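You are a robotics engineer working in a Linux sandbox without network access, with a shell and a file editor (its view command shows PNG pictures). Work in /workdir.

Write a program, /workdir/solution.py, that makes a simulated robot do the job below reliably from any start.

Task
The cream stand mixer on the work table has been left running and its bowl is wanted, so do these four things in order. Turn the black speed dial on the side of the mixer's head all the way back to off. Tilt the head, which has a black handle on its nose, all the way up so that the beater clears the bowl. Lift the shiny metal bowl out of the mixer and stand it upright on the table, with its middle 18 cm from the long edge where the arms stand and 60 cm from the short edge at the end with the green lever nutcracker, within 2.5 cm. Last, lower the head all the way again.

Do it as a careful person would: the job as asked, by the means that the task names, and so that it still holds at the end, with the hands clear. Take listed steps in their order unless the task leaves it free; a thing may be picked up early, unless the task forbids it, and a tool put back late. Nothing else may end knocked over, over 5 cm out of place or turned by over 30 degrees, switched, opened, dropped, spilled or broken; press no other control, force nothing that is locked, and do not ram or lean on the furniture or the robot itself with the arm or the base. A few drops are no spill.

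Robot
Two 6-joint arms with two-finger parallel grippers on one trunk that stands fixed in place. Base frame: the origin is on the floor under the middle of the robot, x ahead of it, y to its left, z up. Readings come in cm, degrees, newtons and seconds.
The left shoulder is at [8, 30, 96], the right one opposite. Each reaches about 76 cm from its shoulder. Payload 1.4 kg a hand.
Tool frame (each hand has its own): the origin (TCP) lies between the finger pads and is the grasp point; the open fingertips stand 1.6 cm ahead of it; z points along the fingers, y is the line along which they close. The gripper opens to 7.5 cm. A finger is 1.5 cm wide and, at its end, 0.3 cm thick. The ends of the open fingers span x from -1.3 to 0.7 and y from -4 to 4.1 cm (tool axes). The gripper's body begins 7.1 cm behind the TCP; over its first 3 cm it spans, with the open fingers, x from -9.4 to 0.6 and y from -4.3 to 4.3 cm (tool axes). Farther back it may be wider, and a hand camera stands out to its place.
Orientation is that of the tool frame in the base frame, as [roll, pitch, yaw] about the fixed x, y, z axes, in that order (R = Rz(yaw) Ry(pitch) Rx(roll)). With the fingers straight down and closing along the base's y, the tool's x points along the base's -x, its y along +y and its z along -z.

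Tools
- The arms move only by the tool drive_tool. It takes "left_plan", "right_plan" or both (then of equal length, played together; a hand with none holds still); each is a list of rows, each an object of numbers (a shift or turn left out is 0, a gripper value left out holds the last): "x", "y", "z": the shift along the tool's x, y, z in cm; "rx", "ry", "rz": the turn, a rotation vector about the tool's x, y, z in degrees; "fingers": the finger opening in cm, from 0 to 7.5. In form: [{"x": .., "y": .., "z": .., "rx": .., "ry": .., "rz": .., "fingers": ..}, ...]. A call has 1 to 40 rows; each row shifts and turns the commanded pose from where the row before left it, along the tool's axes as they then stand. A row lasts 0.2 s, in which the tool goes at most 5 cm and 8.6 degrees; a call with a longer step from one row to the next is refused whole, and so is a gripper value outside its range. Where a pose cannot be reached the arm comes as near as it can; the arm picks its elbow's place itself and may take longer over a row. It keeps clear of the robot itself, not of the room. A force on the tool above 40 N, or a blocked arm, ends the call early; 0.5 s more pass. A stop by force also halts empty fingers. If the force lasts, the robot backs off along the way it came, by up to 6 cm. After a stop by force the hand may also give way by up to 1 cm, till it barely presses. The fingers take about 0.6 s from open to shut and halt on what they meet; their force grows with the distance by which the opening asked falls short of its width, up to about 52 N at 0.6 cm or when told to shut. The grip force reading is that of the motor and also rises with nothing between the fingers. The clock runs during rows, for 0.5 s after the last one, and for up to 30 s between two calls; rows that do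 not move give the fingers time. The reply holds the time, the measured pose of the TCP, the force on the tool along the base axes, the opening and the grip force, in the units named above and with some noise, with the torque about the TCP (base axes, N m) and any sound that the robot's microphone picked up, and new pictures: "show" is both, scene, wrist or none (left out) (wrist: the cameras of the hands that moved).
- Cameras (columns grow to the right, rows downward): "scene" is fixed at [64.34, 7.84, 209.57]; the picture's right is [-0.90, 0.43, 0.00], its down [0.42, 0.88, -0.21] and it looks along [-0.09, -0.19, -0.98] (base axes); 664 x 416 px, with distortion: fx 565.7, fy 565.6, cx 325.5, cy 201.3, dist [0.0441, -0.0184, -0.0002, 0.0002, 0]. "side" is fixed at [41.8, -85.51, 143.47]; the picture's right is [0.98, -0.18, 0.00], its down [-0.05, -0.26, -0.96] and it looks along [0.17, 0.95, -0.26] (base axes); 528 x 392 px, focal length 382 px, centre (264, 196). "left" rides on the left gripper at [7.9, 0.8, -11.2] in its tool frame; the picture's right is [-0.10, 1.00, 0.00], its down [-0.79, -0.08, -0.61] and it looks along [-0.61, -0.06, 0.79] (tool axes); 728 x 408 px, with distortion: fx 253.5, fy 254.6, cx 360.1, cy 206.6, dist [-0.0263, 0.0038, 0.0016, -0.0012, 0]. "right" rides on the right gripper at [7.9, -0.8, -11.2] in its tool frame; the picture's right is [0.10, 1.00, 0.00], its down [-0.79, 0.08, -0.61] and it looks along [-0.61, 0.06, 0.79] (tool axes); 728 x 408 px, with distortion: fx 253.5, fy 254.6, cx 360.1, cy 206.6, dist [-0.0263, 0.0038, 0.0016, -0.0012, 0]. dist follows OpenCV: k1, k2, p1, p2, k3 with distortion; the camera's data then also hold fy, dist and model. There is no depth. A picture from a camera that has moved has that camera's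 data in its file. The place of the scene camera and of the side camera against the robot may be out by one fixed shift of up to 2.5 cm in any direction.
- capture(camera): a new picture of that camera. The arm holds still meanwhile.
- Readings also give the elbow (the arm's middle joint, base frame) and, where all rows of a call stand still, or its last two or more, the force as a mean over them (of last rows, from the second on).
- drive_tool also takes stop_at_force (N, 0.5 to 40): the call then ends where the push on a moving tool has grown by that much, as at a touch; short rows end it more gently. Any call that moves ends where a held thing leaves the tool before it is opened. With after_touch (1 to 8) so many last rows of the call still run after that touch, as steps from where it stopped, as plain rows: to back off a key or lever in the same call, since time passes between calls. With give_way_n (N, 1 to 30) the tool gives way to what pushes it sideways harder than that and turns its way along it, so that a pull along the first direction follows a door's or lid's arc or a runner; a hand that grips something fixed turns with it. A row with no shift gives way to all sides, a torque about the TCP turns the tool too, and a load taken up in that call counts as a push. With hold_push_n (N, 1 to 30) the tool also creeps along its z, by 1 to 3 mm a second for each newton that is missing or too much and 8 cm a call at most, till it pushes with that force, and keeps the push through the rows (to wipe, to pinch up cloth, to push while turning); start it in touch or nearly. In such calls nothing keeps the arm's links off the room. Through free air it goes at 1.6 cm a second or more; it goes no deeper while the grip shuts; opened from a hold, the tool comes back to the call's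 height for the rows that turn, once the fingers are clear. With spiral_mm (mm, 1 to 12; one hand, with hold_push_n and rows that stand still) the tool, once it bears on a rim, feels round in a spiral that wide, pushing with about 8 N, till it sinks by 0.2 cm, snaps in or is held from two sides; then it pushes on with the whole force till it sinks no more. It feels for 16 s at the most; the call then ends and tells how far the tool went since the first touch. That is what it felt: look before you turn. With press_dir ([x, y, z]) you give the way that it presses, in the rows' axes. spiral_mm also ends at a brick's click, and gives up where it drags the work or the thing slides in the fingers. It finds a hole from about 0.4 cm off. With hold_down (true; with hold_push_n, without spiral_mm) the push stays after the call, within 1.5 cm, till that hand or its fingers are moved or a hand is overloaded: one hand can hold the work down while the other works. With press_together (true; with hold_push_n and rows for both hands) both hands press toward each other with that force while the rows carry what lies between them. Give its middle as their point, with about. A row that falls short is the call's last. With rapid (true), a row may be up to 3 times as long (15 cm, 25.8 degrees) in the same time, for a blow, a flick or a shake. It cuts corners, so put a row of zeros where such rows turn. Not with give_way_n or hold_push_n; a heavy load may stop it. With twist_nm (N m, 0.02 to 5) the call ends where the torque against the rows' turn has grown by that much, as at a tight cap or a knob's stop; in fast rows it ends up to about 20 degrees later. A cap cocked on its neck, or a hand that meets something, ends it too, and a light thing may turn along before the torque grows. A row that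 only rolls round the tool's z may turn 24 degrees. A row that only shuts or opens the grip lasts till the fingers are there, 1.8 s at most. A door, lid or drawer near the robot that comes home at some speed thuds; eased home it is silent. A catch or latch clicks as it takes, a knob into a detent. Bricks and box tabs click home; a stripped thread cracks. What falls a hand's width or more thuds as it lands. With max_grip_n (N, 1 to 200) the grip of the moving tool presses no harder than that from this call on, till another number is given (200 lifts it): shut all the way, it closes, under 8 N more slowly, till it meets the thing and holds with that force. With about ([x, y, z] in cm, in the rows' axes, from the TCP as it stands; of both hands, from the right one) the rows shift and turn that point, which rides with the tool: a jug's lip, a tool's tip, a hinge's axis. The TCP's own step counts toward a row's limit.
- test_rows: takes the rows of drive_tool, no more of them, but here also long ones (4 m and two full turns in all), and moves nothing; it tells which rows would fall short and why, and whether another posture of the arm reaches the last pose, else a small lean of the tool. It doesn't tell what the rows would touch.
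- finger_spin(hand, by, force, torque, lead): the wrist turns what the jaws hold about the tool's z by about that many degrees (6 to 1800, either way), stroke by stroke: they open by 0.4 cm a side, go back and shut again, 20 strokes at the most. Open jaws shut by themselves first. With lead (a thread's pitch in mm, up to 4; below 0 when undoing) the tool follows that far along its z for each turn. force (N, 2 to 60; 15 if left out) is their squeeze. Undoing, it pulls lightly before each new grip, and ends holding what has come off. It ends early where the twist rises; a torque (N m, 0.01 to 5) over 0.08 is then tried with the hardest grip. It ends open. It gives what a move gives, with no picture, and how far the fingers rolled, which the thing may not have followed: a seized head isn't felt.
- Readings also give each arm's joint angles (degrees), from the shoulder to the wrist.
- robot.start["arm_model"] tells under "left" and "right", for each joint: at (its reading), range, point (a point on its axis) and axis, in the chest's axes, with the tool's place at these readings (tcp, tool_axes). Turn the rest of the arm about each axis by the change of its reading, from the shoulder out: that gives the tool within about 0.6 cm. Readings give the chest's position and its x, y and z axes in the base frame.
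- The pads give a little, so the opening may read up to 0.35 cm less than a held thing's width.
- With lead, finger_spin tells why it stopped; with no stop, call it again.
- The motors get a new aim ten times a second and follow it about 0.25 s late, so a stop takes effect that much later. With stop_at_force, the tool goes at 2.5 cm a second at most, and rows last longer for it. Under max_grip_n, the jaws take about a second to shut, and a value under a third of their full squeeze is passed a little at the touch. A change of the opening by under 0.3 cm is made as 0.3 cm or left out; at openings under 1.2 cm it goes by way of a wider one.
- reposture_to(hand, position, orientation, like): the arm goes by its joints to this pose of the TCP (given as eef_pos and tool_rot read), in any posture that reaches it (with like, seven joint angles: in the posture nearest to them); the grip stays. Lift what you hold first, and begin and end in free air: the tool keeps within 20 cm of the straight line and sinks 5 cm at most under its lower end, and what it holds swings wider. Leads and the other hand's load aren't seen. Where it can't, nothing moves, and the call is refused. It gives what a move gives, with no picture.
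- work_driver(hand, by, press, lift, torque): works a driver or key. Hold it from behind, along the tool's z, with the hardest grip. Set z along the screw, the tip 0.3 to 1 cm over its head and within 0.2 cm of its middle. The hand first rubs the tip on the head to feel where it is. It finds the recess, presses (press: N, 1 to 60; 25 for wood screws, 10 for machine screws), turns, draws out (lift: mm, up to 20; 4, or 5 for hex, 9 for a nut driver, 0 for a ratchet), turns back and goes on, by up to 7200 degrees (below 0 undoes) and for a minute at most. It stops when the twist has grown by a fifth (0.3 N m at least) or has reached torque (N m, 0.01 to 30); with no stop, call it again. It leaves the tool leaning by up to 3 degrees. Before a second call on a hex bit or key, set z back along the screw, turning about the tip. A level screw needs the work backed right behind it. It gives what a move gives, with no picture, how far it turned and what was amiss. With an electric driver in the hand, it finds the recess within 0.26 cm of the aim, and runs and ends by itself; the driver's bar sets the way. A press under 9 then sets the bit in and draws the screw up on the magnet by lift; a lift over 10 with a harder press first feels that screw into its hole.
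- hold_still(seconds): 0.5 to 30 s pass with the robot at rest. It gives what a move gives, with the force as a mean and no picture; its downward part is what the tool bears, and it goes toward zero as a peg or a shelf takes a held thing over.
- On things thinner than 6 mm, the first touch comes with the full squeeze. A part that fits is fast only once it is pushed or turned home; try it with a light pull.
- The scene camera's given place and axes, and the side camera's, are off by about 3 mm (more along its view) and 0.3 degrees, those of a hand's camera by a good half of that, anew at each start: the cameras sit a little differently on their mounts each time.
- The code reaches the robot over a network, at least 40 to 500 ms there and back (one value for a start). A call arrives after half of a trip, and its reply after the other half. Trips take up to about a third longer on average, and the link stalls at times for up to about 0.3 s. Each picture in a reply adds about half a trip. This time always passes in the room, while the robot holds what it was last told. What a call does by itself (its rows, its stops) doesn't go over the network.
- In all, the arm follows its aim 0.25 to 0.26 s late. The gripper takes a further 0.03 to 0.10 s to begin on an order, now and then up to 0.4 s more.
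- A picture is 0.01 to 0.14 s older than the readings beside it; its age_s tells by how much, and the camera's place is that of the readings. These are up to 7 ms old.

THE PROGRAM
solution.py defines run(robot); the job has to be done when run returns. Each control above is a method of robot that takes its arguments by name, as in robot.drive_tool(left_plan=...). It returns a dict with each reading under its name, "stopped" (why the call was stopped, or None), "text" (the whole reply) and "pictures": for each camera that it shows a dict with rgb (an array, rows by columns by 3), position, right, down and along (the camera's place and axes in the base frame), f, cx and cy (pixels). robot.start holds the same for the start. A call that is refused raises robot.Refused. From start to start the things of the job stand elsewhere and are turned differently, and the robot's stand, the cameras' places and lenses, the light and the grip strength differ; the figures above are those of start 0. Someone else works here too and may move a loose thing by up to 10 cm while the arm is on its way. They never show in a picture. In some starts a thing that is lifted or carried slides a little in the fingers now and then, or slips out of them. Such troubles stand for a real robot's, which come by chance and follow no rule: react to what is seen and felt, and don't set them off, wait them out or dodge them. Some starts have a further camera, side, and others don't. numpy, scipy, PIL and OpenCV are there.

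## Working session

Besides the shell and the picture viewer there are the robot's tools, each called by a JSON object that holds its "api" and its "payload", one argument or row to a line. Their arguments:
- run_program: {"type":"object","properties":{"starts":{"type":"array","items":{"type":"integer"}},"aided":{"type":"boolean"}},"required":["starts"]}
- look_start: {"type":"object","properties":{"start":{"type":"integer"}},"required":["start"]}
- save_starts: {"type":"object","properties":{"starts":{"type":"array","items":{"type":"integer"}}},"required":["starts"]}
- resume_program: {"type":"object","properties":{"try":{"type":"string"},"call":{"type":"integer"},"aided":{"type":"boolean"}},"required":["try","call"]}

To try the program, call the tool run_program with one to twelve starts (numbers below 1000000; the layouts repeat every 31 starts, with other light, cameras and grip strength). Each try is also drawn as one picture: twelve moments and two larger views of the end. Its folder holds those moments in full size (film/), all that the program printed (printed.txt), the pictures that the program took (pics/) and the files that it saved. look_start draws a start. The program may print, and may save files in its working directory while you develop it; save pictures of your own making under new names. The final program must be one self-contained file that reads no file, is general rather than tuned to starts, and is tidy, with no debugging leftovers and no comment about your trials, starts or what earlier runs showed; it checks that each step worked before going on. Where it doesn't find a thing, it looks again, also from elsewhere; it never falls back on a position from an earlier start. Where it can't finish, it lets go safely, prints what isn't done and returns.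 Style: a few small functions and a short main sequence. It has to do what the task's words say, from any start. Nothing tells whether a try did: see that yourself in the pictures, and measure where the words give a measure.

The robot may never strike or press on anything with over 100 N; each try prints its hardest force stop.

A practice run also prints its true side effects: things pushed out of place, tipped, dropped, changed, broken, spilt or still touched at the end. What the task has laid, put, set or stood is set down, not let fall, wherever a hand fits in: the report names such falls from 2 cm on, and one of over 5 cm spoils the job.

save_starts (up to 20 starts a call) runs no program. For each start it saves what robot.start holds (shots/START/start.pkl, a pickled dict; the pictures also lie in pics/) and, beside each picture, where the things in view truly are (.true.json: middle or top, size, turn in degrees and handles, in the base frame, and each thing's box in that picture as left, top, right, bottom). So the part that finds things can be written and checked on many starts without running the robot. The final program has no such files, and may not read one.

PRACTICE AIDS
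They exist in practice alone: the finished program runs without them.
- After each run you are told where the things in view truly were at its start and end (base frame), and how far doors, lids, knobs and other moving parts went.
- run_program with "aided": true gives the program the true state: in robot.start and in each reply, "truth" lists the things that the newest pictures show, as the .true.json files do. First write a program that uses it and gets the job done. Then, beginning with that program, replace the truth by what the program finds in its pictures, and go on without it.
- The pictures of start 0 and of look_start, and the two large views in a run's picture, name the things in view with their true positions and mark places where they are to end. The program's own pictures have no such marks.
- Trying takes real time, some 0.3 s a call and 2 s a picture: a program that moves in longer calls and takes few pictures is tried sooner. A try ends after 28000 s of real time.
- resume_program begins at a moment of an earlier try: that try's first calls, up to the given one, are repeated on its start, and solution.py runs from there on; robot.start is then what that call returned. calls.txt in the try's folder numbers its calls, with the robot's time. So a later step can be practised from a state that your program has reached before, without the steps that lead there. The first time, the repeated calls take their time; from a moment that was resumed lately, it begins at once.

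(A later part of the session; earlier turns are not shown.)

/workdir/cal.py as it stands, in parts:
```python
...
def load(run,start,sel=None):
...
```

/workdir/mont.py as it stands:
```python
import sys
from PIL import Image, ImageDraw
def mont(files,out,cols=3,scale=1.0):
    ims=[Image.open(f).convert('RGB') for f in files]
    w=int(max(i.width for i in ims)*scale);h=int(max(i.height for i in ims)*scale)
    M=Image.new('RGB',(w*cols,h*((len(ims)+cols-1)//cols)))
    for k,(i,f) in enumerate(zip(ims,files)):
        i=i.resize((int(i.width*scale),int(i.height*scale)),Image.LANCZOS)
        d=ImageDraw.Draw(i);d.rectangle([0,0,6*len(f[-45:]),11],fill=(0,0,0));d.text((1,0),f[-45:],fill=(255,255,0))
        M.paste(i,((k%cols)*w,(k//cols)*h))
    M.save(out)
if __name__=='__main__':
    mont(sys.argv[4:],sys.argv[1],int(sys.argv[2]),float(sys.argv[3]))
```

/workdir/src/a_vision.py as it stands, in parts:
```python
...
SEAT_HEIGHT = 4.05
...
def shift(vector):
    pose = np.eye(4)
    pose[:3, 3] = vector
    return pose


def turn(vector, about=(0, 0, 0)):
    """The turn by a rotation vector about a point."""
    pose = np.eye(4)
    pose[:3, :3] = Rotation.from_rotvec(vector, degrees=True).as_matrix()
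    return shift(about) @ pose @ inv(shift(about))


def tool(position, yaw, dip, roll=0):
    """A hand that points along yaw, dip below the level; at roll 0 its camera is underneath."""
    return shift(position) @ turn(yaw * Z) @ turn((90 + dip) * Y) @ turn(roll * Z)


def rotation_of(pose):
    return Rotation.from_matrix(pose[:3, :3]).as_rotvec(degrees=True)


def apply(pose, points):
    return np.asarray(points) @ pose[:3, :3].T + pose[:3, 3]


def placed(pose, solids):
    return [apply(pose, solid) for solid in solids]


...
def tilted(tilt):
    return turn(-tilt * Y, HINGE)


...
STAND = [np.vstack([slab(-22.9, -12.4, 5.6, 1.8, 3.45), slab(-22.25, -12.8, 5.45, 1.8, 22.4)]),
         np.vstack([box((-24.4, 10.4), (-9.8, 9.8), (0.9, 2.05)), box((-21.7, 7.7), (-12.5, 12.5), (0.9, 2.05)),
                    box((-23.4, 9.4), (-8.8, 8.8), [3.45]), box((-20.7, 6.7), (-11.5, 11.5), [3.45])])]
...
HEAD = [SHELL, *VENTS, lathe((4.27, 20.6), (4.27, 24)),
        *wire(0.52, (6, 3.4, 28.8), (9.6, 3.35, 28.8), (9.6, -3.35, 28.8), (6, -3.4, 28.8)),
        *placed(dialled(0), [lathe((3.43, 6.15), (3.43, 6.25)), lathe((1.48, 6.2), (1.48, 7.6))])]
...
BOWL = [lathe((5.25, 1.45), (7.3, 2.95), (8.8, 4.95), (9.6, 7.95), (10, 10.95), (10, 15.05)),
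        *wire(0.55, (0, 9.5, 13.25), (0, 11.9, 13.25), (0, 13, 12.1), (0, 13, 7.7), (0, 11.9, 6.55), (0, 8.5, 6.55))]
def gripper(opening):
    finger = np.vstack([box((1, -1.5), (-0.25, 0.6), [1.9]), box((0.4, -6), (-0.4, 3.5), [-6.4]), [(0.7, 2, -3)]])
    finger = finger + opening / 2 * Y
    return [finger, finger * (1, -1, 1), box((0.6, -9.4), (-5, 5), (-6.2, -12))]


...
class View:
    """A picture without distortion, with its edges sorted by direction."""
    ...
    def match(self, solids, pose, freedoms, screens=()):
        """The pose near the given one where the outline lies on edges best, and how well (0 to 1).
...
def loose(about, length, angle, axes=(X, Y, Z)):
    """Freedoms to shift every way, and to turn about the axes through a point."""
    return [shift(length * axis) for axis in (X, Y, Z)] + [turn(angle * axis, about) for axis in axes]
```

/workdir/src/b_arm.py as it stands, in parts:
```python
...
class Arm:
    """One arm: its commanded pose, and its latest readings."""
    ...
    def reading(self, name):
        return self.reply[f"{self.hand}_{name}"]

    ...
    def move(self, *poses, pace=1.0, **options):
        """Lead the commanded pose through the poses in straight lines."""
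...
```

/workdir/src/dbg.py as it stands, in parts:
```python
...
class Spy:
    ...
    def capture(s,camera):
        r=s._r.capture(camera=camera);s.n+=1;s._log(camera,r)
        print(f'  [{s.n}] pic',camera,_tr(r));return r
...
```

{"api": "run_program", "payload": {
  "starts": [2],
  "aided": true
}}

```text
start 2: the program ran to its end; ended at 68 s after 66 calls; force stops 0; side effects: mixer head is still touched; picture: runs/005_start2/film.png
truly, at the start (base frame, cm): stand mixer speed dial middle [69.9, -30.6, 108.8], turned to 60.0 degrees (shut 0.0, open 120.0); stand mixer head middle [69.8, -20.1, 108.6], turned to -0.0 degrees (shut 0.0, open 50.0); mixer bowl middle [62.8, -15.7, 91.6], turned -135.0 degrees; work table top [90.0, -35.0, 80.0], turned -90.0 degrees; stand mixer beater middle [64.1, -14.5, 93.1], turned to 2949.0 degrees (shut 0.0, open 180.0); stand mixer middle [69.0, -19.4, 91.2], turned -135.0 degrees; daisy head middle [80.5, 20.1, 80.7], turned -50.0 degrees
truly, at the end (base frame, cm): stand mixer speed dial middle [74.1, -34.8, 110.6], turned to 0.0 degrees (shut 0.0, open 120.0); stand mixer head middle [75.8, -26.2, 116.2], turned to 49.9 degrees (shut 0.0, open 50.0); mixer bowl middle [62.8, -15.7, 91.6], turned -135.0 degrees; work table top [90.0, -35.0, 80.0], turned -90.0 degrees; stand mixer beater middle [63.8, -14.1, 112.4], turned to 11830.8 degrees (shut 0.0, open 180.0); daisy head middle [80.5, 20.1, 80.7], turned -50.0 degrees; stand mixer middle [69.0, -19.4, 91.2], turned -135.0 degrees
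truly, parts that move: stand mixer speed dial turns from 0 (shut) to 120 (open) degrees: 60 at the start, -0 to 60.1 on the way, 0 at the end; stand mixer head turns from 0 (shut) to 50 (open) degrees: -0 at the start, -0 to 49.9 on the way, 49.9 at the end; stand mixer beater turns from 0 (shut) to 180 (open) degrees: 2949 at the start, 2949 to 11830.8 on the way, 11830.8 at the end; typewriter S key slides from 0 (shut) to 12 (open) mm: -0 at the start, -0 to -0 on the way, -0 at the end; typewriter C key slides from 0 (shut) to 12 (open) mm: -0 at the start, -0 to -0 on the way, -0 at the end; typewriter D key slides from 0 (shut) to 12 (open) mm: -0 at the start, -0 to -0 on the way, -0 at the end; typewriter W key slides from 0 (shut) to 12 (open) mm: -0 at the start, -0 to -0 on the way, -0 at the end; typewriter space bar slides from 0 (shut) to 10 (open) mm: -0 at the start, -0 to -0 on the way, -0 at the end
rn about the tool's z of: [180.0, -50.0]
  [53] pic side dial 0.0; head 0.2; bowl [62.8, -15.7, 91.6] yaw -135.0 tilt 0 foot 84.1; mixer [69.0, -19.4, 91.2] -135.0 0
  [54] r 61.0 at [ 59.15  -9.23 107.99] err [ -2.3    3.6  -11.13] [-3.7 19.5  8.3] F [-20.2, -2.8, -11.4] [-0.05, -0.51, -0.14] w 1.4 q [16, 17, 105, -24, 59, -59]  right joints allow a turn about the tool's z of: [170.0, -50.0]
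  [55] pic side dial 0.0; head 0.9; bowl [62.8, -15.7, 91.6] yaw -135.0 tilt 0 foot 84.1; mixer [69.0, -19.4, 91.2] -135.0 0
  [56] r 62.7 at [ 62.61 -11.96 118.66] err [-1.97  3.56 -5.3 ] [-1.9 10.7  9. ] F [-13.0, -0.9, -6.1] [-0.53, 0.4, 0.68] w 1.3 q [12, 20, 82, -10, 56, -49]  right joints allow a turn about the tool's z of: [160.0, -60.0]
  [57] pic side dial 0.0; head 23.0; bowl [62.8, -15.7, 91.6] yaw -135.0 tilt 0 foot 84.0; mixer [69.0, -19.4, 91.2] -135.0 0
  [58] r 64.0 at [ 65.74 -15.05 123.86] err [-1.92  3.24 -3.41] [-0.9  8.   9.1] F [-17.6, -1.0, -9.3] [-0.56, 0.24, 0.85] w 1.33 q [7, 29, 56, 5, 54, -40]  right joints allow a turn about the tool's z of: [150.0, -70.0]
  [59] pic side dial 0.0; head 35.9; bowl [62.8, -15.7, 91.6] yaw -135.0 tilt 0 foot 84.0; mixer [69.0, -19.4, 91.2] -135.0 0
  [60] r 65.2 at [ 66.8  -17.26 126.84] err [-2.19  2.25 -1.55] [-0.8  5.8  8. ] F [-2.6, -3.0, 5.9] [-0.68, 0.46, 1.07] w 1.37 q [4, 36, 39, 15, 53, -36]  right joints allow a turn about the tool's z of: [20.0, -80.0]
  [61] pic side dial 0.0; head 43.0; bowl [62.8, -15.7, 91.6] yaw -135.0 tilt 0 foot 84.0; mixer [69.0, -19.4, 91.2] -135.0 0
  [62] r 66.8 at [ 68.14 -19.13 128.64] err [-2.57  1.99 -0.96] [-2.5  0.5  6.9] F [-4.5, -4.0, 0.6] [-0.38, 0.41, 1.29] w 1.48 q [3, 47, 16, 23, 53, -34]  right hand out of reach, approached as far as the arm can: row 2 (row 2: the arm is stretched; short by 0.5 cm and 1.0 degrees) right joints allow a turn about the tool's z of: [0.0, 0.0]
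  [63] pic side dial 0.0; head 49.9; bowl [62.8, -15.7, 91.6] yaw -135.0 tilt 0 foot 84.0; mixer [69.0, -19.4, 91.2] -135.0 0
  [64] pic right dial 0.0; head 49.9; bowl [62.8, -15.7, 91.6] yaw -135.0 tilt 0 foot 84.0; mixer [69.0, -19.4, 91.2] -135.0 0
  [65] r 68.3 at [ 68.43 -19.55 129.04] err [-2.28  1.57 -0.56] [-1.7  0.4  3.2] F [-3.3, -0.9, 1.7] [-0.05, 0.09, 0.19] w 2.52 q [3, 46, 16, 23, 57, -34]  right joints allow a turn about the tool's z of: [0.0, 0.0]
  [66] pic side dial 0.0; head 49.9; bowl [62.8, -15.7, 91.6] yaw -135.0 tilt 0 foot 84.0; mixer [69.0, -19.4, 91.2] -135.0 0
```

```bash
cd /workdir; cat > pr.sh <<'E'
#!/bin/bash
sed -E 's/; mixer \[.*//; s/(right|left) joints allow.*//; s/ +/ /g' runs/$1*/printed.txt
E
chmod +x pr.sh; ./pr.sh 005 | sed 's/; bowl.*//' | head -72; python3 mont.py tmp/m.png 3 1 $(ls runs/005_start2/pics/*side.png | sed -n '3p;6p;11p')
```

```text
 [1] r 3.6 at [ 60.84 -39.44 108.64] err [-0.08 0.16 -0.16] [ 0.2 0.5 -0.1] F [-9.4, 4.4, -1.0] [0.01, 0.03, -0.03] w 7.49 q [-25, 28, 92, -29, 20, -30] 
 [2] pic right dial 60.0; head -0.0
 match 21 -> [ 64.95 -14.83 78.19] d [ 0.85 -0.33 -1.81] [-0.8 1.8 0.4] fit 0.271
 match 1 -> [ 76.88 -25.32 106.77] d [0. 0. 0.] [-118.9 -120.7 5.3] fit 0.137
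DIAL -109.49859426829173 0.1367221677247937
 [3] r 7.2 at [ 60.93 -39.54 108.9 ] err [0.01 0.06 0.1 ] [ 0.2 -0.2 -0.1] F [-1.3, 0.4, 0.5] [-0.01, 0.06, -0.02] w 5.51 q [-25, 28, 92, -30, 20, -29] 
 [4] r 8.8 at [ 68.19 -33.93 107.27] err [-0.3 0.12 0.38] [ 0.2 -0.5 0.1] F [-9.7, 1.9, -2.3] [0.02, -0.05, 0.04] w 5.51 q [-16, 40, 74, -21, 28, -32] 
 [5] pic right dial 60.0; head -0.0
 match 21 -> [ 64.97 -14.95 78.29] d [ 0.03 -0.12 0.1 ] [-0.5 -0. 0.2] fit 0.248
 [6] r 11.3 at [ 68.77 -33.68 107.28] err [-0.33 0.03 0.49] [ 0.1 -0.5 0.2] F [-9.9, 2.6, -1.0] [-0.01, -0.02, 0.04] w 5.51 q [-16, 41, 71, -18, 29, -34] 
 [7] r 12.0 at [ 68.87 -33.63 107.03] err [-0.36 -0.05 0.34] [ 0.2 -0.4 0.2] F [-9.3, 1.8, -1.0] [0.03, 0.04, 0.05] w 5.51 q [-16, 41, 71, -18, 29, -34] 
 [8] r 13.4 at [ 71.43 -31.27 107.14] err [-0.25 -0.18 0.61] [-0.1 -0.9 0.3] F [-10.9, 1.8, -1.7] [-0.02, -0.07, 0.07] w 5.51 q [-12, 46, 62, -15, 32, -33] 
 [9] pic right dial 60.0; head -0.0
 match 21 -> [ 65. -14.81 78.39] d [0.03 0.14 0.1 ] [-0.2 -0.3 0. ] fit 0.234
TCP [-16.11 8.32 28.46]
 [10] r 15.9 at [ 71.49 -30.97 107.14] err [-0.04 -0.28 0.55] [-0. -0.9 0.2] F [-1.8, -1.1, 1.9] [-0.02, -0.07, 0.09] w 5.51 q [-12, 46, 63, -15, 32, -33] 
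 [11] r 16.6 at [ 71.48 -30.96 107.14] err [ 0.15 -0.43 0.49] [-0. -1. 0.2] F [3.3, -1.2, 1.5] [-0.01, 0.0, 0.08] w 5.51 q [-12, 46, 63, -15, 32, -33] 
 [12] r 17.4 at [ 71.36 -30.86 106.59] err [ 0.22 -0.47 -0.12] [ 0.2 -0.3 0.2] F [4.9, -2.4, -0.4] [-0.04, -0.06, 0.05] w 5.51 q [-12, 46, 64, -15, 32, -33] 
 [13] r 18.2 at [ 71.29 -30.81 106.48] err [ 0.24 -0.48 -0.76] [0. 0.3 0.1] F [5.9, -1.7, -0.4] [0.04, -0.01, 0.03] w 5.51 q [-12, 46, 64, -15, 33, -34] 
 [14] r 20.9 at [ 71.53 -31.13 106.5 ] err [ 0.48 -0.8 -0.74] [-0.2 -0.3 -1.7] F [2.0, -1.6, -0.3] [-0.08, -0.09, -0.02] w 3.13 q [-12, 45, 65, -16, 35, -34] 
 [15] pic right dial 60.1; head -0.0
 match 21 -> [ 64.91 -14.66 78.38] d [-0.09 0.15 -0. ] [ 0. -0.1 0.2] fit 0.252
TCP [-16.25 8.2 27.82]
 [16] r 23.9 at [ 71.67 -31.3 106.66] err [ 0.44 -0.64 -0.6 ] [ 0. 0.4 -1.4] F [8.2, -1.5, 0.7] [0.01, 0.22, -0.07] w 3.1 q [-12, 44, 68, -18, 34, -48] 
 [17] pic scene dial 46.7; head -0.0
 [18] r 25.3 at [ 71.8 -31.42 106.81] err [ 0.53 -0.73 -0.51] [ 0.2 0.2 -1.7] F [9.0, -1.4, 0.7] [0.22, 0.06, -0.17] w 3.1 q [-11, 44, 72, -22, 35, -63] 
 [19] pic scene dial 31.8; head -0.0
 [20] r 26.8 at [ 71.87 -31.47 107.04] err [ 0.58 -0.76 -0.35] [ 0.3 0.4 -2.3] F [5.4, -1.1, -1.2] [0.18, -0.1, -0.04] w 3.1 q [-11, 43, 75, -24, 36, -78] 
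 [21] pic scene dial 17.3; head -0.0
 [22] r 28.2 at [ 71.88 -31.56 107.29] err [ 0.58 -0.84 -0.18] [-0.1 0.7 -2.7] F [6.4, -1.6, -0.2] [0.16, -0.13, -0.09] w 3.1 q [-11, 43, 76, -25, 36, -93] 
 [23] pic scene dial 2.5; head -0.0
 [24] r 29.3 at [ 71.87 -31.57 107.33] err [ 0.57 -0.85 -0.17] [ 1.2 1.9 -3.1] F [1.1, 0.7, 0.1] [0.31, 0.07, -0.15] w 3.1 q [-11, 43, 77, -25, 36, -98] 
 [25] pic scene dial -0.0; head -0.0
 [26] r 30.5 at [ 71.88 -31.64 107.45] err [ 0.58 -0.93 -0.08] [ 1.5 2.1 -3.6] F [3.2, 1.0, 1.0] [0.37, 0.24, -0.07] w 3.13 q [-11, 43, 78, -26, 37, -103] 
 [27] pic scene dial -0.0; head -0.0
 [28] r 31.7 at [ 71.38 -30.91 107.73] err [ 0.08 -0.2 0.2 ] [ 0.7 0.4 -0.7] F [6.5, -1.0, 1.5] [0.07, 0.16, -0.05] w 5.51 q [-11, 43, 78, -28, 34, -104] 
 [29] r 32.9 at [ 64.57 -37.62 107.4 ] err [ 0.38 -0.01 -0.43] [-0.1 0.5 -0.3] F [7.9, -2.7, -0.6] [-0.01, 0.05, -0.04] w 5.51 q [-20, 32, 94, -30, 24, -95] 
 [30] pic right dial -0.0; head -0.0
 match 21 -> [ 64.88 -14.66 78.21] d [-0.03 0. -0.18] [ 0.5 0.4 -0.5] fit 0.249
 match 1 -> [ 76.81 -25.05 106.84] d [-0. 0. -0.] [-42. -42.6 2.1] fit 0.119
DIAL 0.1254981163888047 0.11941592124147149
 [31] r 36.0 at [ 50.77 -27.45 107.97] err [ 0.45 -0.47 0.27] [-0.3 -0.6 -0.2] F [5.1, -0.9, -1.1] [0.02, 0.04, 0.06] w 5.51 q [-7, -4, 140, -44, 48, -92] 
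 [32] pic right dial -0.0; head -0.0
 match 21 -> [ 64.61 -15.06 77.19] d [-0.27 -0.4 -1.02] [-1.2 1.3 -0.9] fit 0.283
 [33] r 38.7 at [ 51.42 -15.25 104.36] err [-0.23 -0.35 -0.33] [-0.1 0.8 -0.1] F [-2.3, -2.2, 0.5] [-0.08, 0.09, 0.08] w 5.51 q [12, 19, 142, -84, 58, -82] 
 [34] pic right dial -0.0; head -0.0
 match 21 -> [ 65.58 -15.45 77.93] d [ 0.97 -0.38 0.74] [-0.5 -1. 0.6] fit 0.371
 [35] r 41.3 at [ 53.81 -13.26 106.02] err [-0.18 -0.16 0.08] [0.2 0. 0. ] F [0.6, -1.0, -1.2] [0.01, -0.08, 0.01] w 5.51 q [14, 21, 134, -80, 60, -83] 
 [36] r 42.1 at [ 54.16 -13.15 106.11] err [-0.15 -0.16 0.36] [ 0.4 -0.3 0. ] F [-3.8, -1.1, 1.7] [0.06, -0.08, 0.06] w 5.51 q [14, 22, 134, -79, 60, -83] 
 [37] r 42.9 at [ 54.25 -13.13 105.7 ] err [-0.09 -0.16 0.22] [ 0.2 -0.4 0. ] F [0.3, -1.3, -1.2] [-0.02, -0.12, 0.07] w 5.51 q [14, 22, 134, -79, 60, -84] 
 [38] r 44.4 at [ 57.56 -9.7 106.89] err [-0.24 -0.21 0.45] [ 0.4 -0.4 0.1] F [-5.4, -3.2, 2.5] [0.04, 0.03, 0.08] w 5.51 q [18, 27, 122, -72, 63, -84] 
 [39] pic right dial -0.0; head -0.0
 match 21 -> [ 65.64 -15.6 78.45] d [ 0.06 -0.15 0.52] [ 0.1 -0.3 -0.8] fit 0.302
TCP [ 9.59 3.2 28.4 ]
 [40] r 46.4 at [ 57.72 -9.74 106.67] err [-0.15 -0.21 -0.11] [0.3 0.4 0.1] F [-2.6, -0.9, -0.9] [0.04, -0.04, 0.0] w 5.51 q [18, 27, 122, -71, 64, -85] 
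 [41] r 47.1 at [ 57.76 -9.69 106.77] err [-0.03 -0.16 -0.54] [-0. 0.8 0.2] F [-2.1, -2.1, 0.3] [0.0, 0.03, 0.05] w 5.51 q [18, 27, 122, -71, 64, -85] 
 [42] r 47.9 at [ 57.77 -9.7 106.82] err [ 0.08 -0.12 -0.93] [-0.3 1.3 0.2] F [0.0, -1.3, -1.4] [-0.03, -0.02, 0.05] w 5.51 q [18, 26, 122, -71, 64, -85] 
 [43] r 48.7 at [ 57.66 -9.81 107.43] err [ 0.09 -0.19 -0.72] [-0.3 1. 0.1] F [0.6, 0.5, 0.1] [-0.12, 0.12, 0.0] w 5.51 q [18, 26, 122, -71, 64, -85] 
 [44] r 52.4 at [ 57.74 -9.71 107.07] err [ 0.17 -0.09 -1.08] [-0.6 1.9 0.2] F [1.1, 0.5, -1.2] [-0.29, 0.0, -0.04] w 1.62 q [18, 26, 122, -70, 64, -85] 
 [45] pic right dial 0.0; head 0.0
 match 21 -> [ 65.35 -15.83 78.55] d [-0.29 -0.24 0.1 ] [-0.3 0.5 0.9] fit 0.3
TCP [ 9.54 2.84 28.46]
 [46] r 54.9 at [ 57.69 -10.01 107.13] err [-0.25 0.19 -2.38] [-1.9 2.7 0.5] F [-3.6, -0.9, -3.6] [-0.33, -0.09, -0.17] w 1.51 q [17, 23, 122, -63, 63, -82] 
 [47] pic side dial 0.0; head 0.0
 [48] r 56.7 at [ 57.78 -10.04 107.23] err [-0.68 0.49 -4.31] [-2.8 5.7 1.9] F [-14.7, -4.7, -2.9] [-0.4, 0.15, 0.15] w 1.51 q [17, 20, 120, -56, 62, -78] 
 [49] pic side dial 0.0; head 0.0
 [50] r 58.0 at [ 58.18 -9.87 107.36] err [-0.89 1.09 -6.17] [-3.6 9.3 3.7] F [-19.8, -6.1, -7.2] [-0.46, -0.05, 0.02] w 1.51 q [17, 18, 117, -48, 62, -73] 
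 [51] pic side dial 0.0; head 0.0
 [52] r 59.7 at [ 58.78 -9.46 107.62] err [-1.38 2.33 -8.78] [-3.7 14.7 6.3] F [-17.4, -2.5, -8.9] [-0.44, 0.03, 0.09] w 1.44 q [16, 17, 111, -36, 60, -66] 
 [53] pic side dial 0.0; head 0.2
 [54] r 61.0 at [ 59.15 -9.23 107.99] err [ -2.3 3.6 -11.13] [-3.7 19.5 8.3] F [-20.2, -2.8, -11.4] [-0.05, -0.51, -0.14] w 1.4 q [16, 17, 105, -24, 59, -59] 
 [55] pic side dial 0.0; head 0.9
```

View /workdir/tmp/m.png

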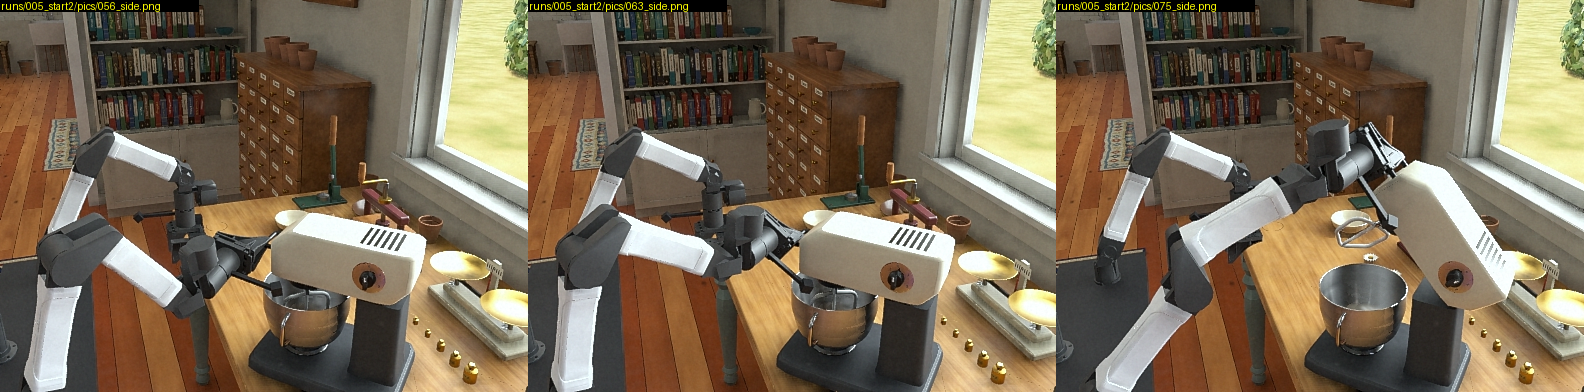

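```bash
cd /workdir; grep -io "sound.*\|click.*\|thud.*\|heard.*" runs/005_start2/printed.txt | head; cat >> src/b_arm.py <<'E'

    def kinematics(self, joints):
        """The tool's pose at these joint angles, and how it shifts and turns for a degree of each."""
        model = self.robot.start["arm_model"][self.hand]
        chain, axes = shift(self.robot.start["chest position"]), []
        for angle, at, point, axis in zip(joints, model["at"], model["point"], np.array(model["axis"])):
            axes.append((apply(chain, point), chain[:3, :3] @ axis))
            chain = chain @ turn((angle - at) * axis, point)
        end = shift(model["tcp"])
        end[:3, :3] = Rotation.from_matrix(np.transpose(model["tool_axes"])).as_matrix()
        pose = chain @ end
        return pose, np.array([[*np.radians(np.cross(axis, pose[:3, 3] - point)), *axis] for point, axis in axes]).T

    def joints_for(self, goal):
        joints = np.array(self.reading("joint angles"))
        limits = np.transpose(self.robot.start["arm_model"][self.hand]["range"])
        for _ in range(40):
            pose, slopes = self.kinematics(joints)
            miss = np.r_[goal[:3, 3] - pose[:3, 3], rotation_of(goal @ inv(pose))]
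            step = np.linalg.solve(slopes.T @ slopes + 0.002 * np.eye(len(joints)), slopes.T @ miss)
            joints = np.clip(joints + step / max(1, abs(step).max() / 15), *limits)
        return joints
E
cat > body.py <<'E'
def run(robot):
    A=Arm(robot,'right')
    A.move(tool([38,-36,97],0,60),tool([58,-42,109],30,0,-30))
    q0=A.joints_for(A.command);off=inv(A.kinematics(q0)[0])@A.command
    print('model err',(A.kinematics(A.reading('joint angles'))[0]-A.pose)[:3,3])
    def rep(tag): print('ID',tag,A.reply['t'],(A.joints_for(A.pose)-q0)[[0,1,3,4,5,6]])
    rep('arrive')
    for i in range(3): A.reply=robot.hold_still(seconds=2);rep('wait')
    for d in [.4,.8,1.2,1.6,2,2.4,2.8,2.4,2,1.6,1.2,.8,.4,0,-.4,3,-3]:
        A.move(A.kinematics(q0+d*np.array([1,1,0,1,1,1,1]))[0]@off,pace=.3);rep(d)
    for i in range(2): A.reply=robot.hold_still(seconds=4);rep('wait')
    for k in (1,-1,1,-1):
        A.move(A.kinematics(q0+5*k*np.array([1,1,0,1,1,1,1]))[0]@off)
        A.move(*[A.kinematics(q0+d*k*np.array([1,1,0,1,1,1,1]))[0]@off for d in(-1.6,1.3,-1,.8,-.6,.4,-.25,.1,0)],pace=1.3);rep('dither')
    A.move(tool([85,-42,125],30,0,-30));A.move(tool([58,-42,125],30,0,-30))
    print('model err',(A.kinematics(A.reading('joint angles'))[0]-A.pose)[:3,3])
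E
cat src/a_vision.py src/b_arm.py body.py src/dbg.py > solution.py; cat >> src/dbg.py <<'E'
_run2=run
def run(robot):
    try: _run2(robot)
    finally: print('\n'*3000,end='')
E
```

```text
heard: click
```

{"api": "run_program", "payload": {
  "starts": [5]
}}

```text
start 5: the program ran to its end; ended at 62 s after 33 calls; force stops 0; side effects: none; picture: runs/006_start5/film.png
truly, at the start (base frame, cm): stand mixer speed dial middle [69.9, -8.5, 108.8], turned to 60.0 degrees (shut 0.0, open 120.0); stand mixer head middle [69.8, 2.0, 108.6], turned to -0.0 degrees (shut 0.0, open 50.0); mixer bowl middle [62.8, 6.4, 91.6], turned -135.0 degrees; work table top [90.0, -25.0, 80.0], turned -90.0 degrees; stand mixer beater middle [64.1, 7.6, 93.1], turned to 2952.6 degrees (shut 0.0, open 180.0); daisy head middle [82.0, 29.2, 80.7], turned 30.0 degrees; daisy head middle [80.5, 42.2, 80.7], turned -50.0 degrees; stand mixer middle [69.0, 2.7, 91.2], turned -135.0 degrees
truly, at the end (base frame, cm): stand mixer speed dial middle [69.9, -8.5, 108.8], turned to 60.0 degrees (shut 0.0, open 120.0); stand mixer head middle [69.8, 2.0, 108.6], turned to -0.0 degrees (shut 0.0, open 50.0); mixer bowl middle [62.8, 6.4, 91.6], turned -135.0 degrees; work table top [90.0, -25.0, 80.0], turned -90.0 degrees; stand mixer beater middle [64.1, 7.6, 93.1], turned to 25265.4 degrees (shut 0.0, open 180.0); daisy head middle [82.0, 29.2, 80.7], turned 30.0 degrees; daisy head middle [80.5, 42.2, 80.7], turned -50.0 degrees; stand mixer middle [69.0, 2.7, 91.2], turned -135.0 degrees
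truly, parts that move: stand mixer speed dial turns from 0 (shut) to 120 (open) degrees: 60 at the start, 60 to 60 on the way, 60 at the end; stand mixer head turns from 0 (shut) to 50 (open) degrees: -0 at the start, -0 to -0 on the way, -0 at the end; stand mixer beater turns from 0 (shut) to 180 (open) degrees: 2952.6 at the start, 2952.6 to 25265.4 on the way, 25265.4 at the end; typewriter Z key slides from 0 (shut) to 12 (open) mm: -0 at the start, -0 to -0 on the way, -0 at the end; typewriter space bar slides from 0 (shut) to 10 (open) mm: -0 at the start, -0 to -0 on the way, -0 at the end; typewriter X key slides from 0 (shut) to 12 (open) mm: -0 at the start, -0 to -0 on the way, -0 at the end; typewriter C key slides from 0 (shut) to 12 (open) mm: -0 at the start, -0 to -0 on the way, -0 at the end; typewriter V key slides from 0 (shut) to 12 (open) mm: -0 at the start, -0 to -0 on the way, -0 at the end
3] F [-1.1, 0.0, 1.1] [-0.06, -0.06, 0.03] w 7.5 q [-22, 21, 111, -29, 38, -25]  right joints allow a turn about the tool's z of: [140.0, -90.0]
  [25] r 43.5 at [ 57.97 -41.92 108.73] err [-0.03  0.08 -0.27] [ 0.2  0.4 -0.1] F [-0.4, 1.5, -0.8] [0.0, -0.01, -0.01] w 7.5 q [-27, 17, 107, -33, 33, -30]  right joints allow a turn about the tool's z of: [140.0, -80.0]
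ID dither 43.5 [0.09 0.02 0.34 0.   0.14 0.1 ]
  [26] r 44.8 at [ 56.1  -44.88 117.57] err [ 0.35  0.09 -1.12] [ 1.3  1.4 -0.1] F [0.8, 0.2, -2.8] [0.07, 0.03, -0.06] w 7.5 q [-31, 13, 102, -38, 29, -35]  right joints allow a turn about the tool's z of: [150.0, -80.0]
  [27] r 48.2 at [ 57.96 -41.87 108.57] err [-0.04  0.13 -0.43] [0.1 0.5 0.1] F [-0.7, 0.7, -1.2] [-0.01, 0.03, -0.02] w 7.5 q [-27, 17, 107, -33, 33, -30]  right joints allow a turn about the tool's z of: [140.0, -80.0]
ID dither 48.2 [ 0.12  0.09  0.45  0.09  0.01 -0.23]
  [28] r 49.9 at [ 57.99 -38.09  99.76] err [-0.06 -0.13  0.53] [-0.2 -0.5  0.1] F [-6.9, 2.8, 0.6] [-0.01, -0.05, 0.0] w 7.5 q [-22, 21, 111, -28, 38, -25]  right joints allow a turn about the tool's z of: [140.0, -90.0]
  [29] r 53.3 at [ 57.87 -42.06 108.94] err [-0.13 -0.06 -0.06] [ 0.2  0.  -0.1] F [-0.2, 0.9, 0.5] [0.0, -0.04, 0.0] w 7.5 q [-27, 17, 107, -34, 33, -30]  right joints allow a turn about the tool's z of: [140.0, -80.0]
ID dither 53.3 [-0.16 -0.12  0.42 -0.47 -0.08  0.35]
  [30] r 54.5 at [ 56.04 -44.9  117.63] err [ 0.29  0.07 -1.06] [1.2 1.5 0. ] F [3.5, -3.3, 0.0] [0.09, 0.12, 0.0] w 7.5 q [-31, 13, 102, -38, 29, -35]  right joints allow a turn about the tool's z of: [150.0, -80.0]
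  [31] r 58.1 at [ 58.01 -41.8  108.91] err [ 0.01  0.2  -0.09] [0.2 0.  0.1] F [1.2, -0.6, -2.3] [0.0, -0.08, 0.04] w 7.5 q [-26, 17, 107, -34, 33, -30]  right joints allow a turn about the tool's z of: [140.0, -80.0]
ID dither 58.1 [ 0.21  0.01  0.32 -0.5   0.08  0.35]
  [32] r 59.7 at [ 72.29 -41.96 118.44] err [-12.71   0.04  -6.56] [ 0.3 -0.7 -0. ] F [-6.0, 1.7, -1.4] [0.01, -0.04, 0.08] w 7.5 q [-20, 57, 20, 12, 40, -29]  right hand out of reach, approached as far as the arm can: row 5 (row 5: the arm is stretched; short by 0.6 cm and 0.0 degrees) right joints allow a turn about the tool's z of: [0.0, -80.0]
  [33] r 61.9 at [ 45.87 -41.86 117.61] err [-12.13   0.14  -7.39] [ 0.   0.1 -0. ] F [5.3, -2.9, 2.1] [-0.05, -0.05, 0.0] w 7.5 q [-37, -9, 114, -15, 23, -30]  right joints allow a turn about the tool's z of: [140.0, -80.0]
model err [ 0.   -0.04 -0.01]
```

```bash
cd /workdir; grep "^ID\|model" runs/006*/printed.txt; grep click runs/005*/printed.txt | cut -c1-40
```

```text
model err [ 0.05  0.02 -0.03]
ID arrive 3.5 [ 0.41 -0.71  0.65  0.51  0.48 -0.07]
ID wait 6.1 [ 0.43 -0.59  0.65  0.38  0.6  -0.07]
ID wait 8.7 [ 0.43 -0.59  0.65  0.38  0.6  -0.07]
ID wait 11.3 [ 0.43 -0.59  0.65  0.38  0.6  -0.07]
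ID 0.4 12.2 [ 0.57 -0.28  0.73  0.5   0.71  0.21]
ID 0.8 13.0 [0.85 0.17 0.67 1.18 0.75 0.35]
ID 1.2 13.9 [1.08 0.52 0.82 1.15 0.83 1.17]
ID 1.6 14.7 [1.54 0.98 1.21 1.43 1.26 1.19]
ID 2 15.6 [1.9  1.51 1.7  1.86 1.72 1.8 ]
ID 2.4 16.4 [2.29 1.9  1.97 2.29 1.97 1.91]
ID 2.8 17.2 [2.7  2.29 2.32 2.82 2.55 2.47]
ID 2.4 18.1 [2.45 2.25 2.29 2.78 2.49 2.34]
ID 2 18.9 [2.37 2.19 2.33 2.65 2.51 1.83]
ID 1.6 19.8 [1.75 2.21 2.16 2.08 1.69 1.28]
ID 1.2 20.7 [1.4  2.11 1.78 1.44 1.48 1.19]
ID 0.8 21.5 [0.94 1.64 1.19 1.1  0.81 0.73]
ID 0.4 22.3 [0.62 1.41 0.94 0.66 0.76 0.45]
ID 0 23.3 [0.22 0.96 0.28 0.33 0.15 0.1 ]
ID -0.4 24.1 [-0.18  0.57 -0.13  0.29 -0.28 -0.31]
ID 3 26.1 [2.85 2.51 2.53 2.63 2.42 2.81]
ID -3 29.2 [-2.74 -2.31 -2.45 -2.32 -2.63 -2.96]
ID wait 33.9 [-2.77 -2.28 -2.46 -2.34 -2.65 -2.95]
ID wait 38.5 [-2.77 -2.28 -2.46 -2.34 -2.65 -2.95]
ID dither 43.5 [0.09 0.02 0.34 0.   0.14 0.1 ]
ID dither 48.2 [ 0.12  0.09  0.45  0.09  0.01 -0.23]
ID dither 53.3 [-0.16 -0.12  0.42 -0.47 -0.08  0.35]
ID dither 58.1 [ 0.21  0.01  0.32 -0.5   0.08  0.35]
model err [ 0.   -0.04 -0.01]
  [24] r 29.3 at [ 71.87 -31.57 107.33] 
```

```bash
cd /workdir; cat > src/b_arm.py <<'E'


# ---------------------------------------------------------------- moving

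class Arm:
    """One arm: its commanded pose and its latest readings."""
    STICTION = np.array([0.12, 0.55, 0, 0.38, 0.2, 0.2, 0.1])  # degrees by which each joint stops short
    SOFTNESS = 33 / np.array([80, 80, 80, 80, 10, 10, 10])  # degrees that each gives way, per N cm / degree
    LEAST_ELBOW = 23

    def __init__(self, robot, hand):
        self.robot, self.hand, self.reply = robot, hand, robot.start
        self.model = robot.start["arm_model"][hand]
        self.command = self.pose

    def reading(self, name):
        return np.array(self.reply[f"{self.hand}_{name}"])

    @property
    def pose(self):
        pose = shift(self.reading("eef_pos"))
        pose[:3, :3] = Rotation.from_euler("xyz", self.reading("tool_rot"), degrees=True).as_matrix()
        return pose

    @property
    def opening(self):
        return self.reading("gripper_width")

    def kinematics(self, joints):
        """The tool's pose at these joint angles, and how it shifts and turns for a degree of each."""
        chain, axes = shift(self.robot.start["chest position"]), []
        for angle, point, axis in zip(joints - self.model["at"], self.model["point"], np.array(self.model["axis"])):
            axes.append((apply(chain, point), chain[:3, :3] @ axis))
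            chain = chain @ turn(angle * axis, point)
        end = shift(self.model["tcp"])
        end[:3, :3] = Rotation.from_matrix(np.transpose(self.model["tool_axes"])).as_matrix()
        pose = chain @ end
        return pose, np.array([[*np.radians(np.cross(axis, pose[:3, 3] - point)), *axis] for point, axis in axes]).T

    def joints_for(self, goal):
        """The joint angles that come nearest to a pose; its place counts more than its orientation."""
        joints, weights = self.reading("joint angles"), np.repeat([1, 0.15], 3)
        low, high = np.transpose(self.model["range"])
        margin = np.minimum(1.5, high - low)
        low[3] = self.LEAST_ELBOW - margin[3]
        for _ in range(60):
            pose, slopes = self.kinematics(joints)
            miss = weights * np.r_[goal[:3, 3] - pose[:3, 3], rotation_of(goal @ inv(pose))]
            slopes = weights[:, None] * slopes
            slopes *= np.where(miss @ slopes > 0, joints < high - margin, joints > low + margin)
            step = np.linalg.solve(slopes.T @ slopes + 1e-4 * (1 + 20 * norm(miss)) * np.eye(len(joints)), miss @ slopes)
            joints = np.clip(joints + step / max(1, abs(step).max() / 15), low + margin, high - margin)
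            if abs(step).max() < 0.02:
                break
        return joints

    def drive(self, rows, **options):
        self.reply = self.robot.drive_tool(**{f"{self.hand}_plan": rows}, **options)

    def move(self, *poses, pace=1.0, **options):
        """Lead the commanded pose through the poses in straight lines, as near as the arm reaches."""
        rows = []
        for pose in poses:
            goal = self.kinematics(self.joints_for(pose))[0]
            way, swing = goal[:3, 3] - self.command[:3, 3], rotation_of(inv(self.command) @ goal)
            count = int(max(norm(way) / 3.5, norm(swing) / 8) / pace) + 1
            for _ in range(count):
                step = way @ self.command[:3, :3] / count
                rows.append(dict(zip(("x", "y", "z", "rx", "ry", "rz"), np.r_[step, swing / count].tolist())))
                self.command = self.command @ shift(step) @ turn(swing / count)
        for first in range(0, len(rows), 40):
            self.drive(rows[first:first + 40], **options)
            if self.reply["stopped"]:
                self.command = self.pose
                return

    def settle(self, goal, tolerance=0.2):
        """Lead each joint past its goal by as much as its friction holds it back."""
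        wanted = self.joints_for(goal)
        for attempt in range(4):
            joints = self.joints_for(self.pose)
            lead, way = self.joints_for(self.command) - joints, np.sign(wanted - joints)
            past = way * np.maximum(self.STICTION, way * lead if attempt else 0)
            self.move(self.kinematics(wanted + np.where(abs(wanted - joints) > 0.12, past, lead))[0], pace=0.35)
            if norm((self.pose - goal)[:3, 3]) < tolerance:
                return

    def grip(self, opening, force=200):
        self.drive([{"fingers": opening}, {}], max_grip_n=force)

    def view(self):
        picture = self.robot.capture(camera=self.hand)["pictures"][self.hand]
        return View(picture, placed(self.pose, gripper(self.opening)))
E
cat > t4.py <<'E'
exec(open('src/a_vision.py').read()+open('src/b_arm.py').read())
import pickle,re
np.set_printoptions(precision=2,suppress=True,linewidth=170)
class R: start=pickle.load(open('shots/2/start.pkl','rb'))
A=Arm(R,'right')
L=[];f=open('runs/005_start2/log.pk','rb')
while 1:
    try:L.append(pickle.load(f))
    except EOFError:break
lines=open('runs/005_start2/printed.txt').read()
for n,c,r,last in L:
    if n in(47,49,51,53,55,57,59,61):
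        A.reply=last;m=re.search(r'\[%d\] r .*err \[(.*?)\] \[(.*?)\]'%(n-1),lines);e,ro=[np.array(x.split(),float) for x in m.groups()]
        p=A.pose;cmd=p.copy();cmd[:3,:3]=turn(-ro)[:3,:3]@p[:3,:3];cmd[:3,3]-=e
        q=A.joints_for(p);dq=A.joints_for(cmd)-q;J=A.kinematics(q)[1]
        tau=-(np.degrees(J[:3]).T/100@A.reading('force')+J[3:].T@A.reading('wrist_torque'))
        print(n,dq,tau,tau/np.radians(dq+1e-9))
print((J[:3]*A.SOFTNESS)@J[:3].T)
E
python3 t4.py
cat > body.py <<'E'
def mixer_solids(tilt=0,bowl=True):
    return STAND+placed(tilted(tilt),HEAD)+(placed(shift(SEAT_HEIGHT*Z),BOWL) if bowl else [])
def run(robot):
    if 'arm_model' not in robot.start: robot.start['arm_model']=pickle.load(open('/workdir/shots/2/start.pkl','rb'))['arm_model']
    M=shift([64.9,-14.7,78.3])@turn(135*Z)
    A=Arm(robot,'right');L=Arm(robot,'left')
    def look(M,k=1,tilt=50):
        v=A.view();return v.match(mixer_solids(tilt),M,loose(v.pose[:3,3],1.5*k,3*k))[0],v
    A.grip(5.5);A.move(A.pose@shift(-9*Z))
    L.move(tool([38,36,108],0,70));L.view()
    L.move(tool([36,42,112],-10,65));L.view()
    g=tool([0,12.2,15],-90,25)
    A.move(M@g@shift(-14*Z));M,v=look(M)
    A.move(M@g@shift(-5*Z));M,v=look(M,.4)
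    A.settle(M@g);M,v=look(M,.3);print('TCP',(inv(M)@A.pose)[:3,3])
    A.grip(0);M,v=look(M,.3)
    G=A.pose
    for i in range(7):
        goal=shift(1.5*Z)@G
        A.move(A.kinematics(A.joints_for(A.command)+A.joints_for(goal)-A.joints_for(A.pose))[0],pace=.3);robot.capture(camera='side')
    A.view();L.view()
    robot.hold_still(seconds=10);A.view()
E
cat src/a_vision.py src/b_arm.py body.py src/dbg.py > solution.py
```

```text
47 [-0.1  -0.71  0.   -1.72 -1.18  0.58  1.02] [-0.08 -1.52 -0.   -2.06 -0.76  0.08  0.18] [ 49.32 123.32  -0.    68.59  36.83   7.52   9.85]
49 [-0.12 -0.7   0.   -3.35 -2.58  1.92  0.79] [-0.65 -0.08 -0.   -3.64 -0.72  0.76  0.04] [306.03   6.35  -0.    62.25  16.08  22.74   2.97]
51 [-0.3  -0.93  0.   -3.74 -5.46  3.47  0.41] [-0.82 -1.61 -0.   -6.2  -1.9   0.9  -0.04] [157.23  99.02  -0.    95.03  19.9   14.92  -5.46]
53 [-1.12 -1.5   0.   -4.19 -9.03  5.12 -0.96] [-2.35 -2.98 -0.   -6.66 -2.78  1.29 -0.3 ] [120.47 114.13  -0.    91.02  17.66  14.46  17.63]
55 [ -2.29  -1.38   0.    -5.53 -12.05   5.96  -1.82] [-2.57 -3.36 -0.   -7.56 -3.25  1.28 -0.41] [ 64.23 139.78  -0.    78.34  15.46  12.28  12.91]
57 [-1.73  0.65  0.   -2.9  -8.26  7.24 -0.74] [-2.52 -1.05 -0.   -3.73 -2.33  1.76 -0.35] [ 83.36 -92.76  -0.    73.61  16.14  13.96  27.43]
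59 [-1.16  1.05  0.   -2.12 -6.65  7.92 -0.65] [-2.89 -0.91 -0.   -3.78 -2.99  2.36 -0.4 ] [142.47 -49.6   -0.   102.44  25.73  17.05  35.67]
61 [-0.31  1.84  0.   -1.04 -6.53  7.69 -0.23] [ 0.42  3.88 -0.    2.36  0.72  0.88  0.36] [ -78.41  120.61   -0.   -130.78   -6.3     6.58  -91.34]
[[ 0.25 -0.22 -0.21]
 [-0.22  0.67 -0.03]
 [-0.21 -0.03  1.2 ]]
```

{"api": "resume_program", "payload": {
  "try": "005_start2",
  "call": 65,
  "aided": true
}}

```text
start 2: the program ran to its end; ended at 110 s after 35 calls; force stops 0; side effects: mixer bowl is still touched; picture: runs/007_start2/film.png
truly, at the start (base frame, cm): stand mixer speed dial middle [69.9, -30.6, 108.8], turned to 60.0 degrees (shut 0.0, open 120.0); stand mixer head middle [69.8, -20.1, 108.6], turned to -0.0 degrees (shut 0.0, open 50.0); mixer bowl middle [62.8, -15.7, 91.6], turned -135.0 degrees; work table top [90.0, -35.0, 80.0], turned -90.0 degrees; stand mixer beater middle [64.1, -14.5, 93.1], turned to 2949.0 degrees (shut 0.0, open 180.0); stand mixer middle [69.0, -19.4, 91.2], turned -135.0 degrees; daisy head middle [80.5, 20.1, 80.7], turned -50.0 degrees
truly, at the end (base frame, cm): stand mixer speed dial middle [74.1, -34.8, 110.6], turned to 0.0 degrees (shut 0.0, open 120.0); stand mixer head middle [75.8, -26.2, 116.2], turned to 49.9 degrees (shut 0.0, open 50.0); mixer bowl middle [62.7, -15.7, 92.1], turned -135.0 degrees; work table top [90.0, -35.0, 80.0], turned -90.0 degrees; stand mixer beater middle [63.8, -14.1, 112.4], turned to 11830.8 degrees (shut 0.0, open 180.0); stand mixer middle [69.0, -19.4, 91.2], turned -135.0 degrees; daisy head middle [82.0, 7.1, 80.7], turned 30.0 degrees; 50 gram weight middle [96.0, -23.4, 81.4], turned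 -90.0 degrees; 20 gram weight middle [96.0, -17.9, 81.0], turned -90.0 degrees; 100 gram weight middle [96.0, -28.9, 81.8], turned -90.0 degrees; 20 gram weight middle [96.0, -12.4, 81.0], turned -90.0 degrees; 200 gram weight middle [96.0, -34.4, 82.2], turned -90.0 degrees
truly, parts that move: stand mixer speed dial turns from 0 (shut) to 120 (open) degrees: 60 at the start, -0 to 60.1 on the way, 0 at the end; stand mixer head turns from 0 (shut) to 50 (open) degrees: -0 at the start, -0 to 49.9 on the way, 49.9 at the end; stand mixer beater turns from 0 (shut) to 180 (open) degrees: 2949 at the start, 2949 to 11830.8 on the way, 11830.8 at the end; typewriter S key slides from 0 (shut) to 12 (open) mm: -0 at the start, -0 to -0 on the way, -0 at the end; typewriter C key slides from 0 (shut) to 12 (open) mm: -0 at the start, -0 to -0 on the way, -0 at the end; typewriter D key slides from 0 (shut) to 12 (open) mm: -0 at the start, -0 to -0 on the way, -0 at the end; typewriter W key slides from 0 (shut) to 12 (open) mm: -0 at the start, -0 to -0 on the way, -0 at the end; typewriter space bar slides from 0 (shut) to 10 (open) mm: -0 at the start, -0 to -0 on the way, -0 at the end
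```

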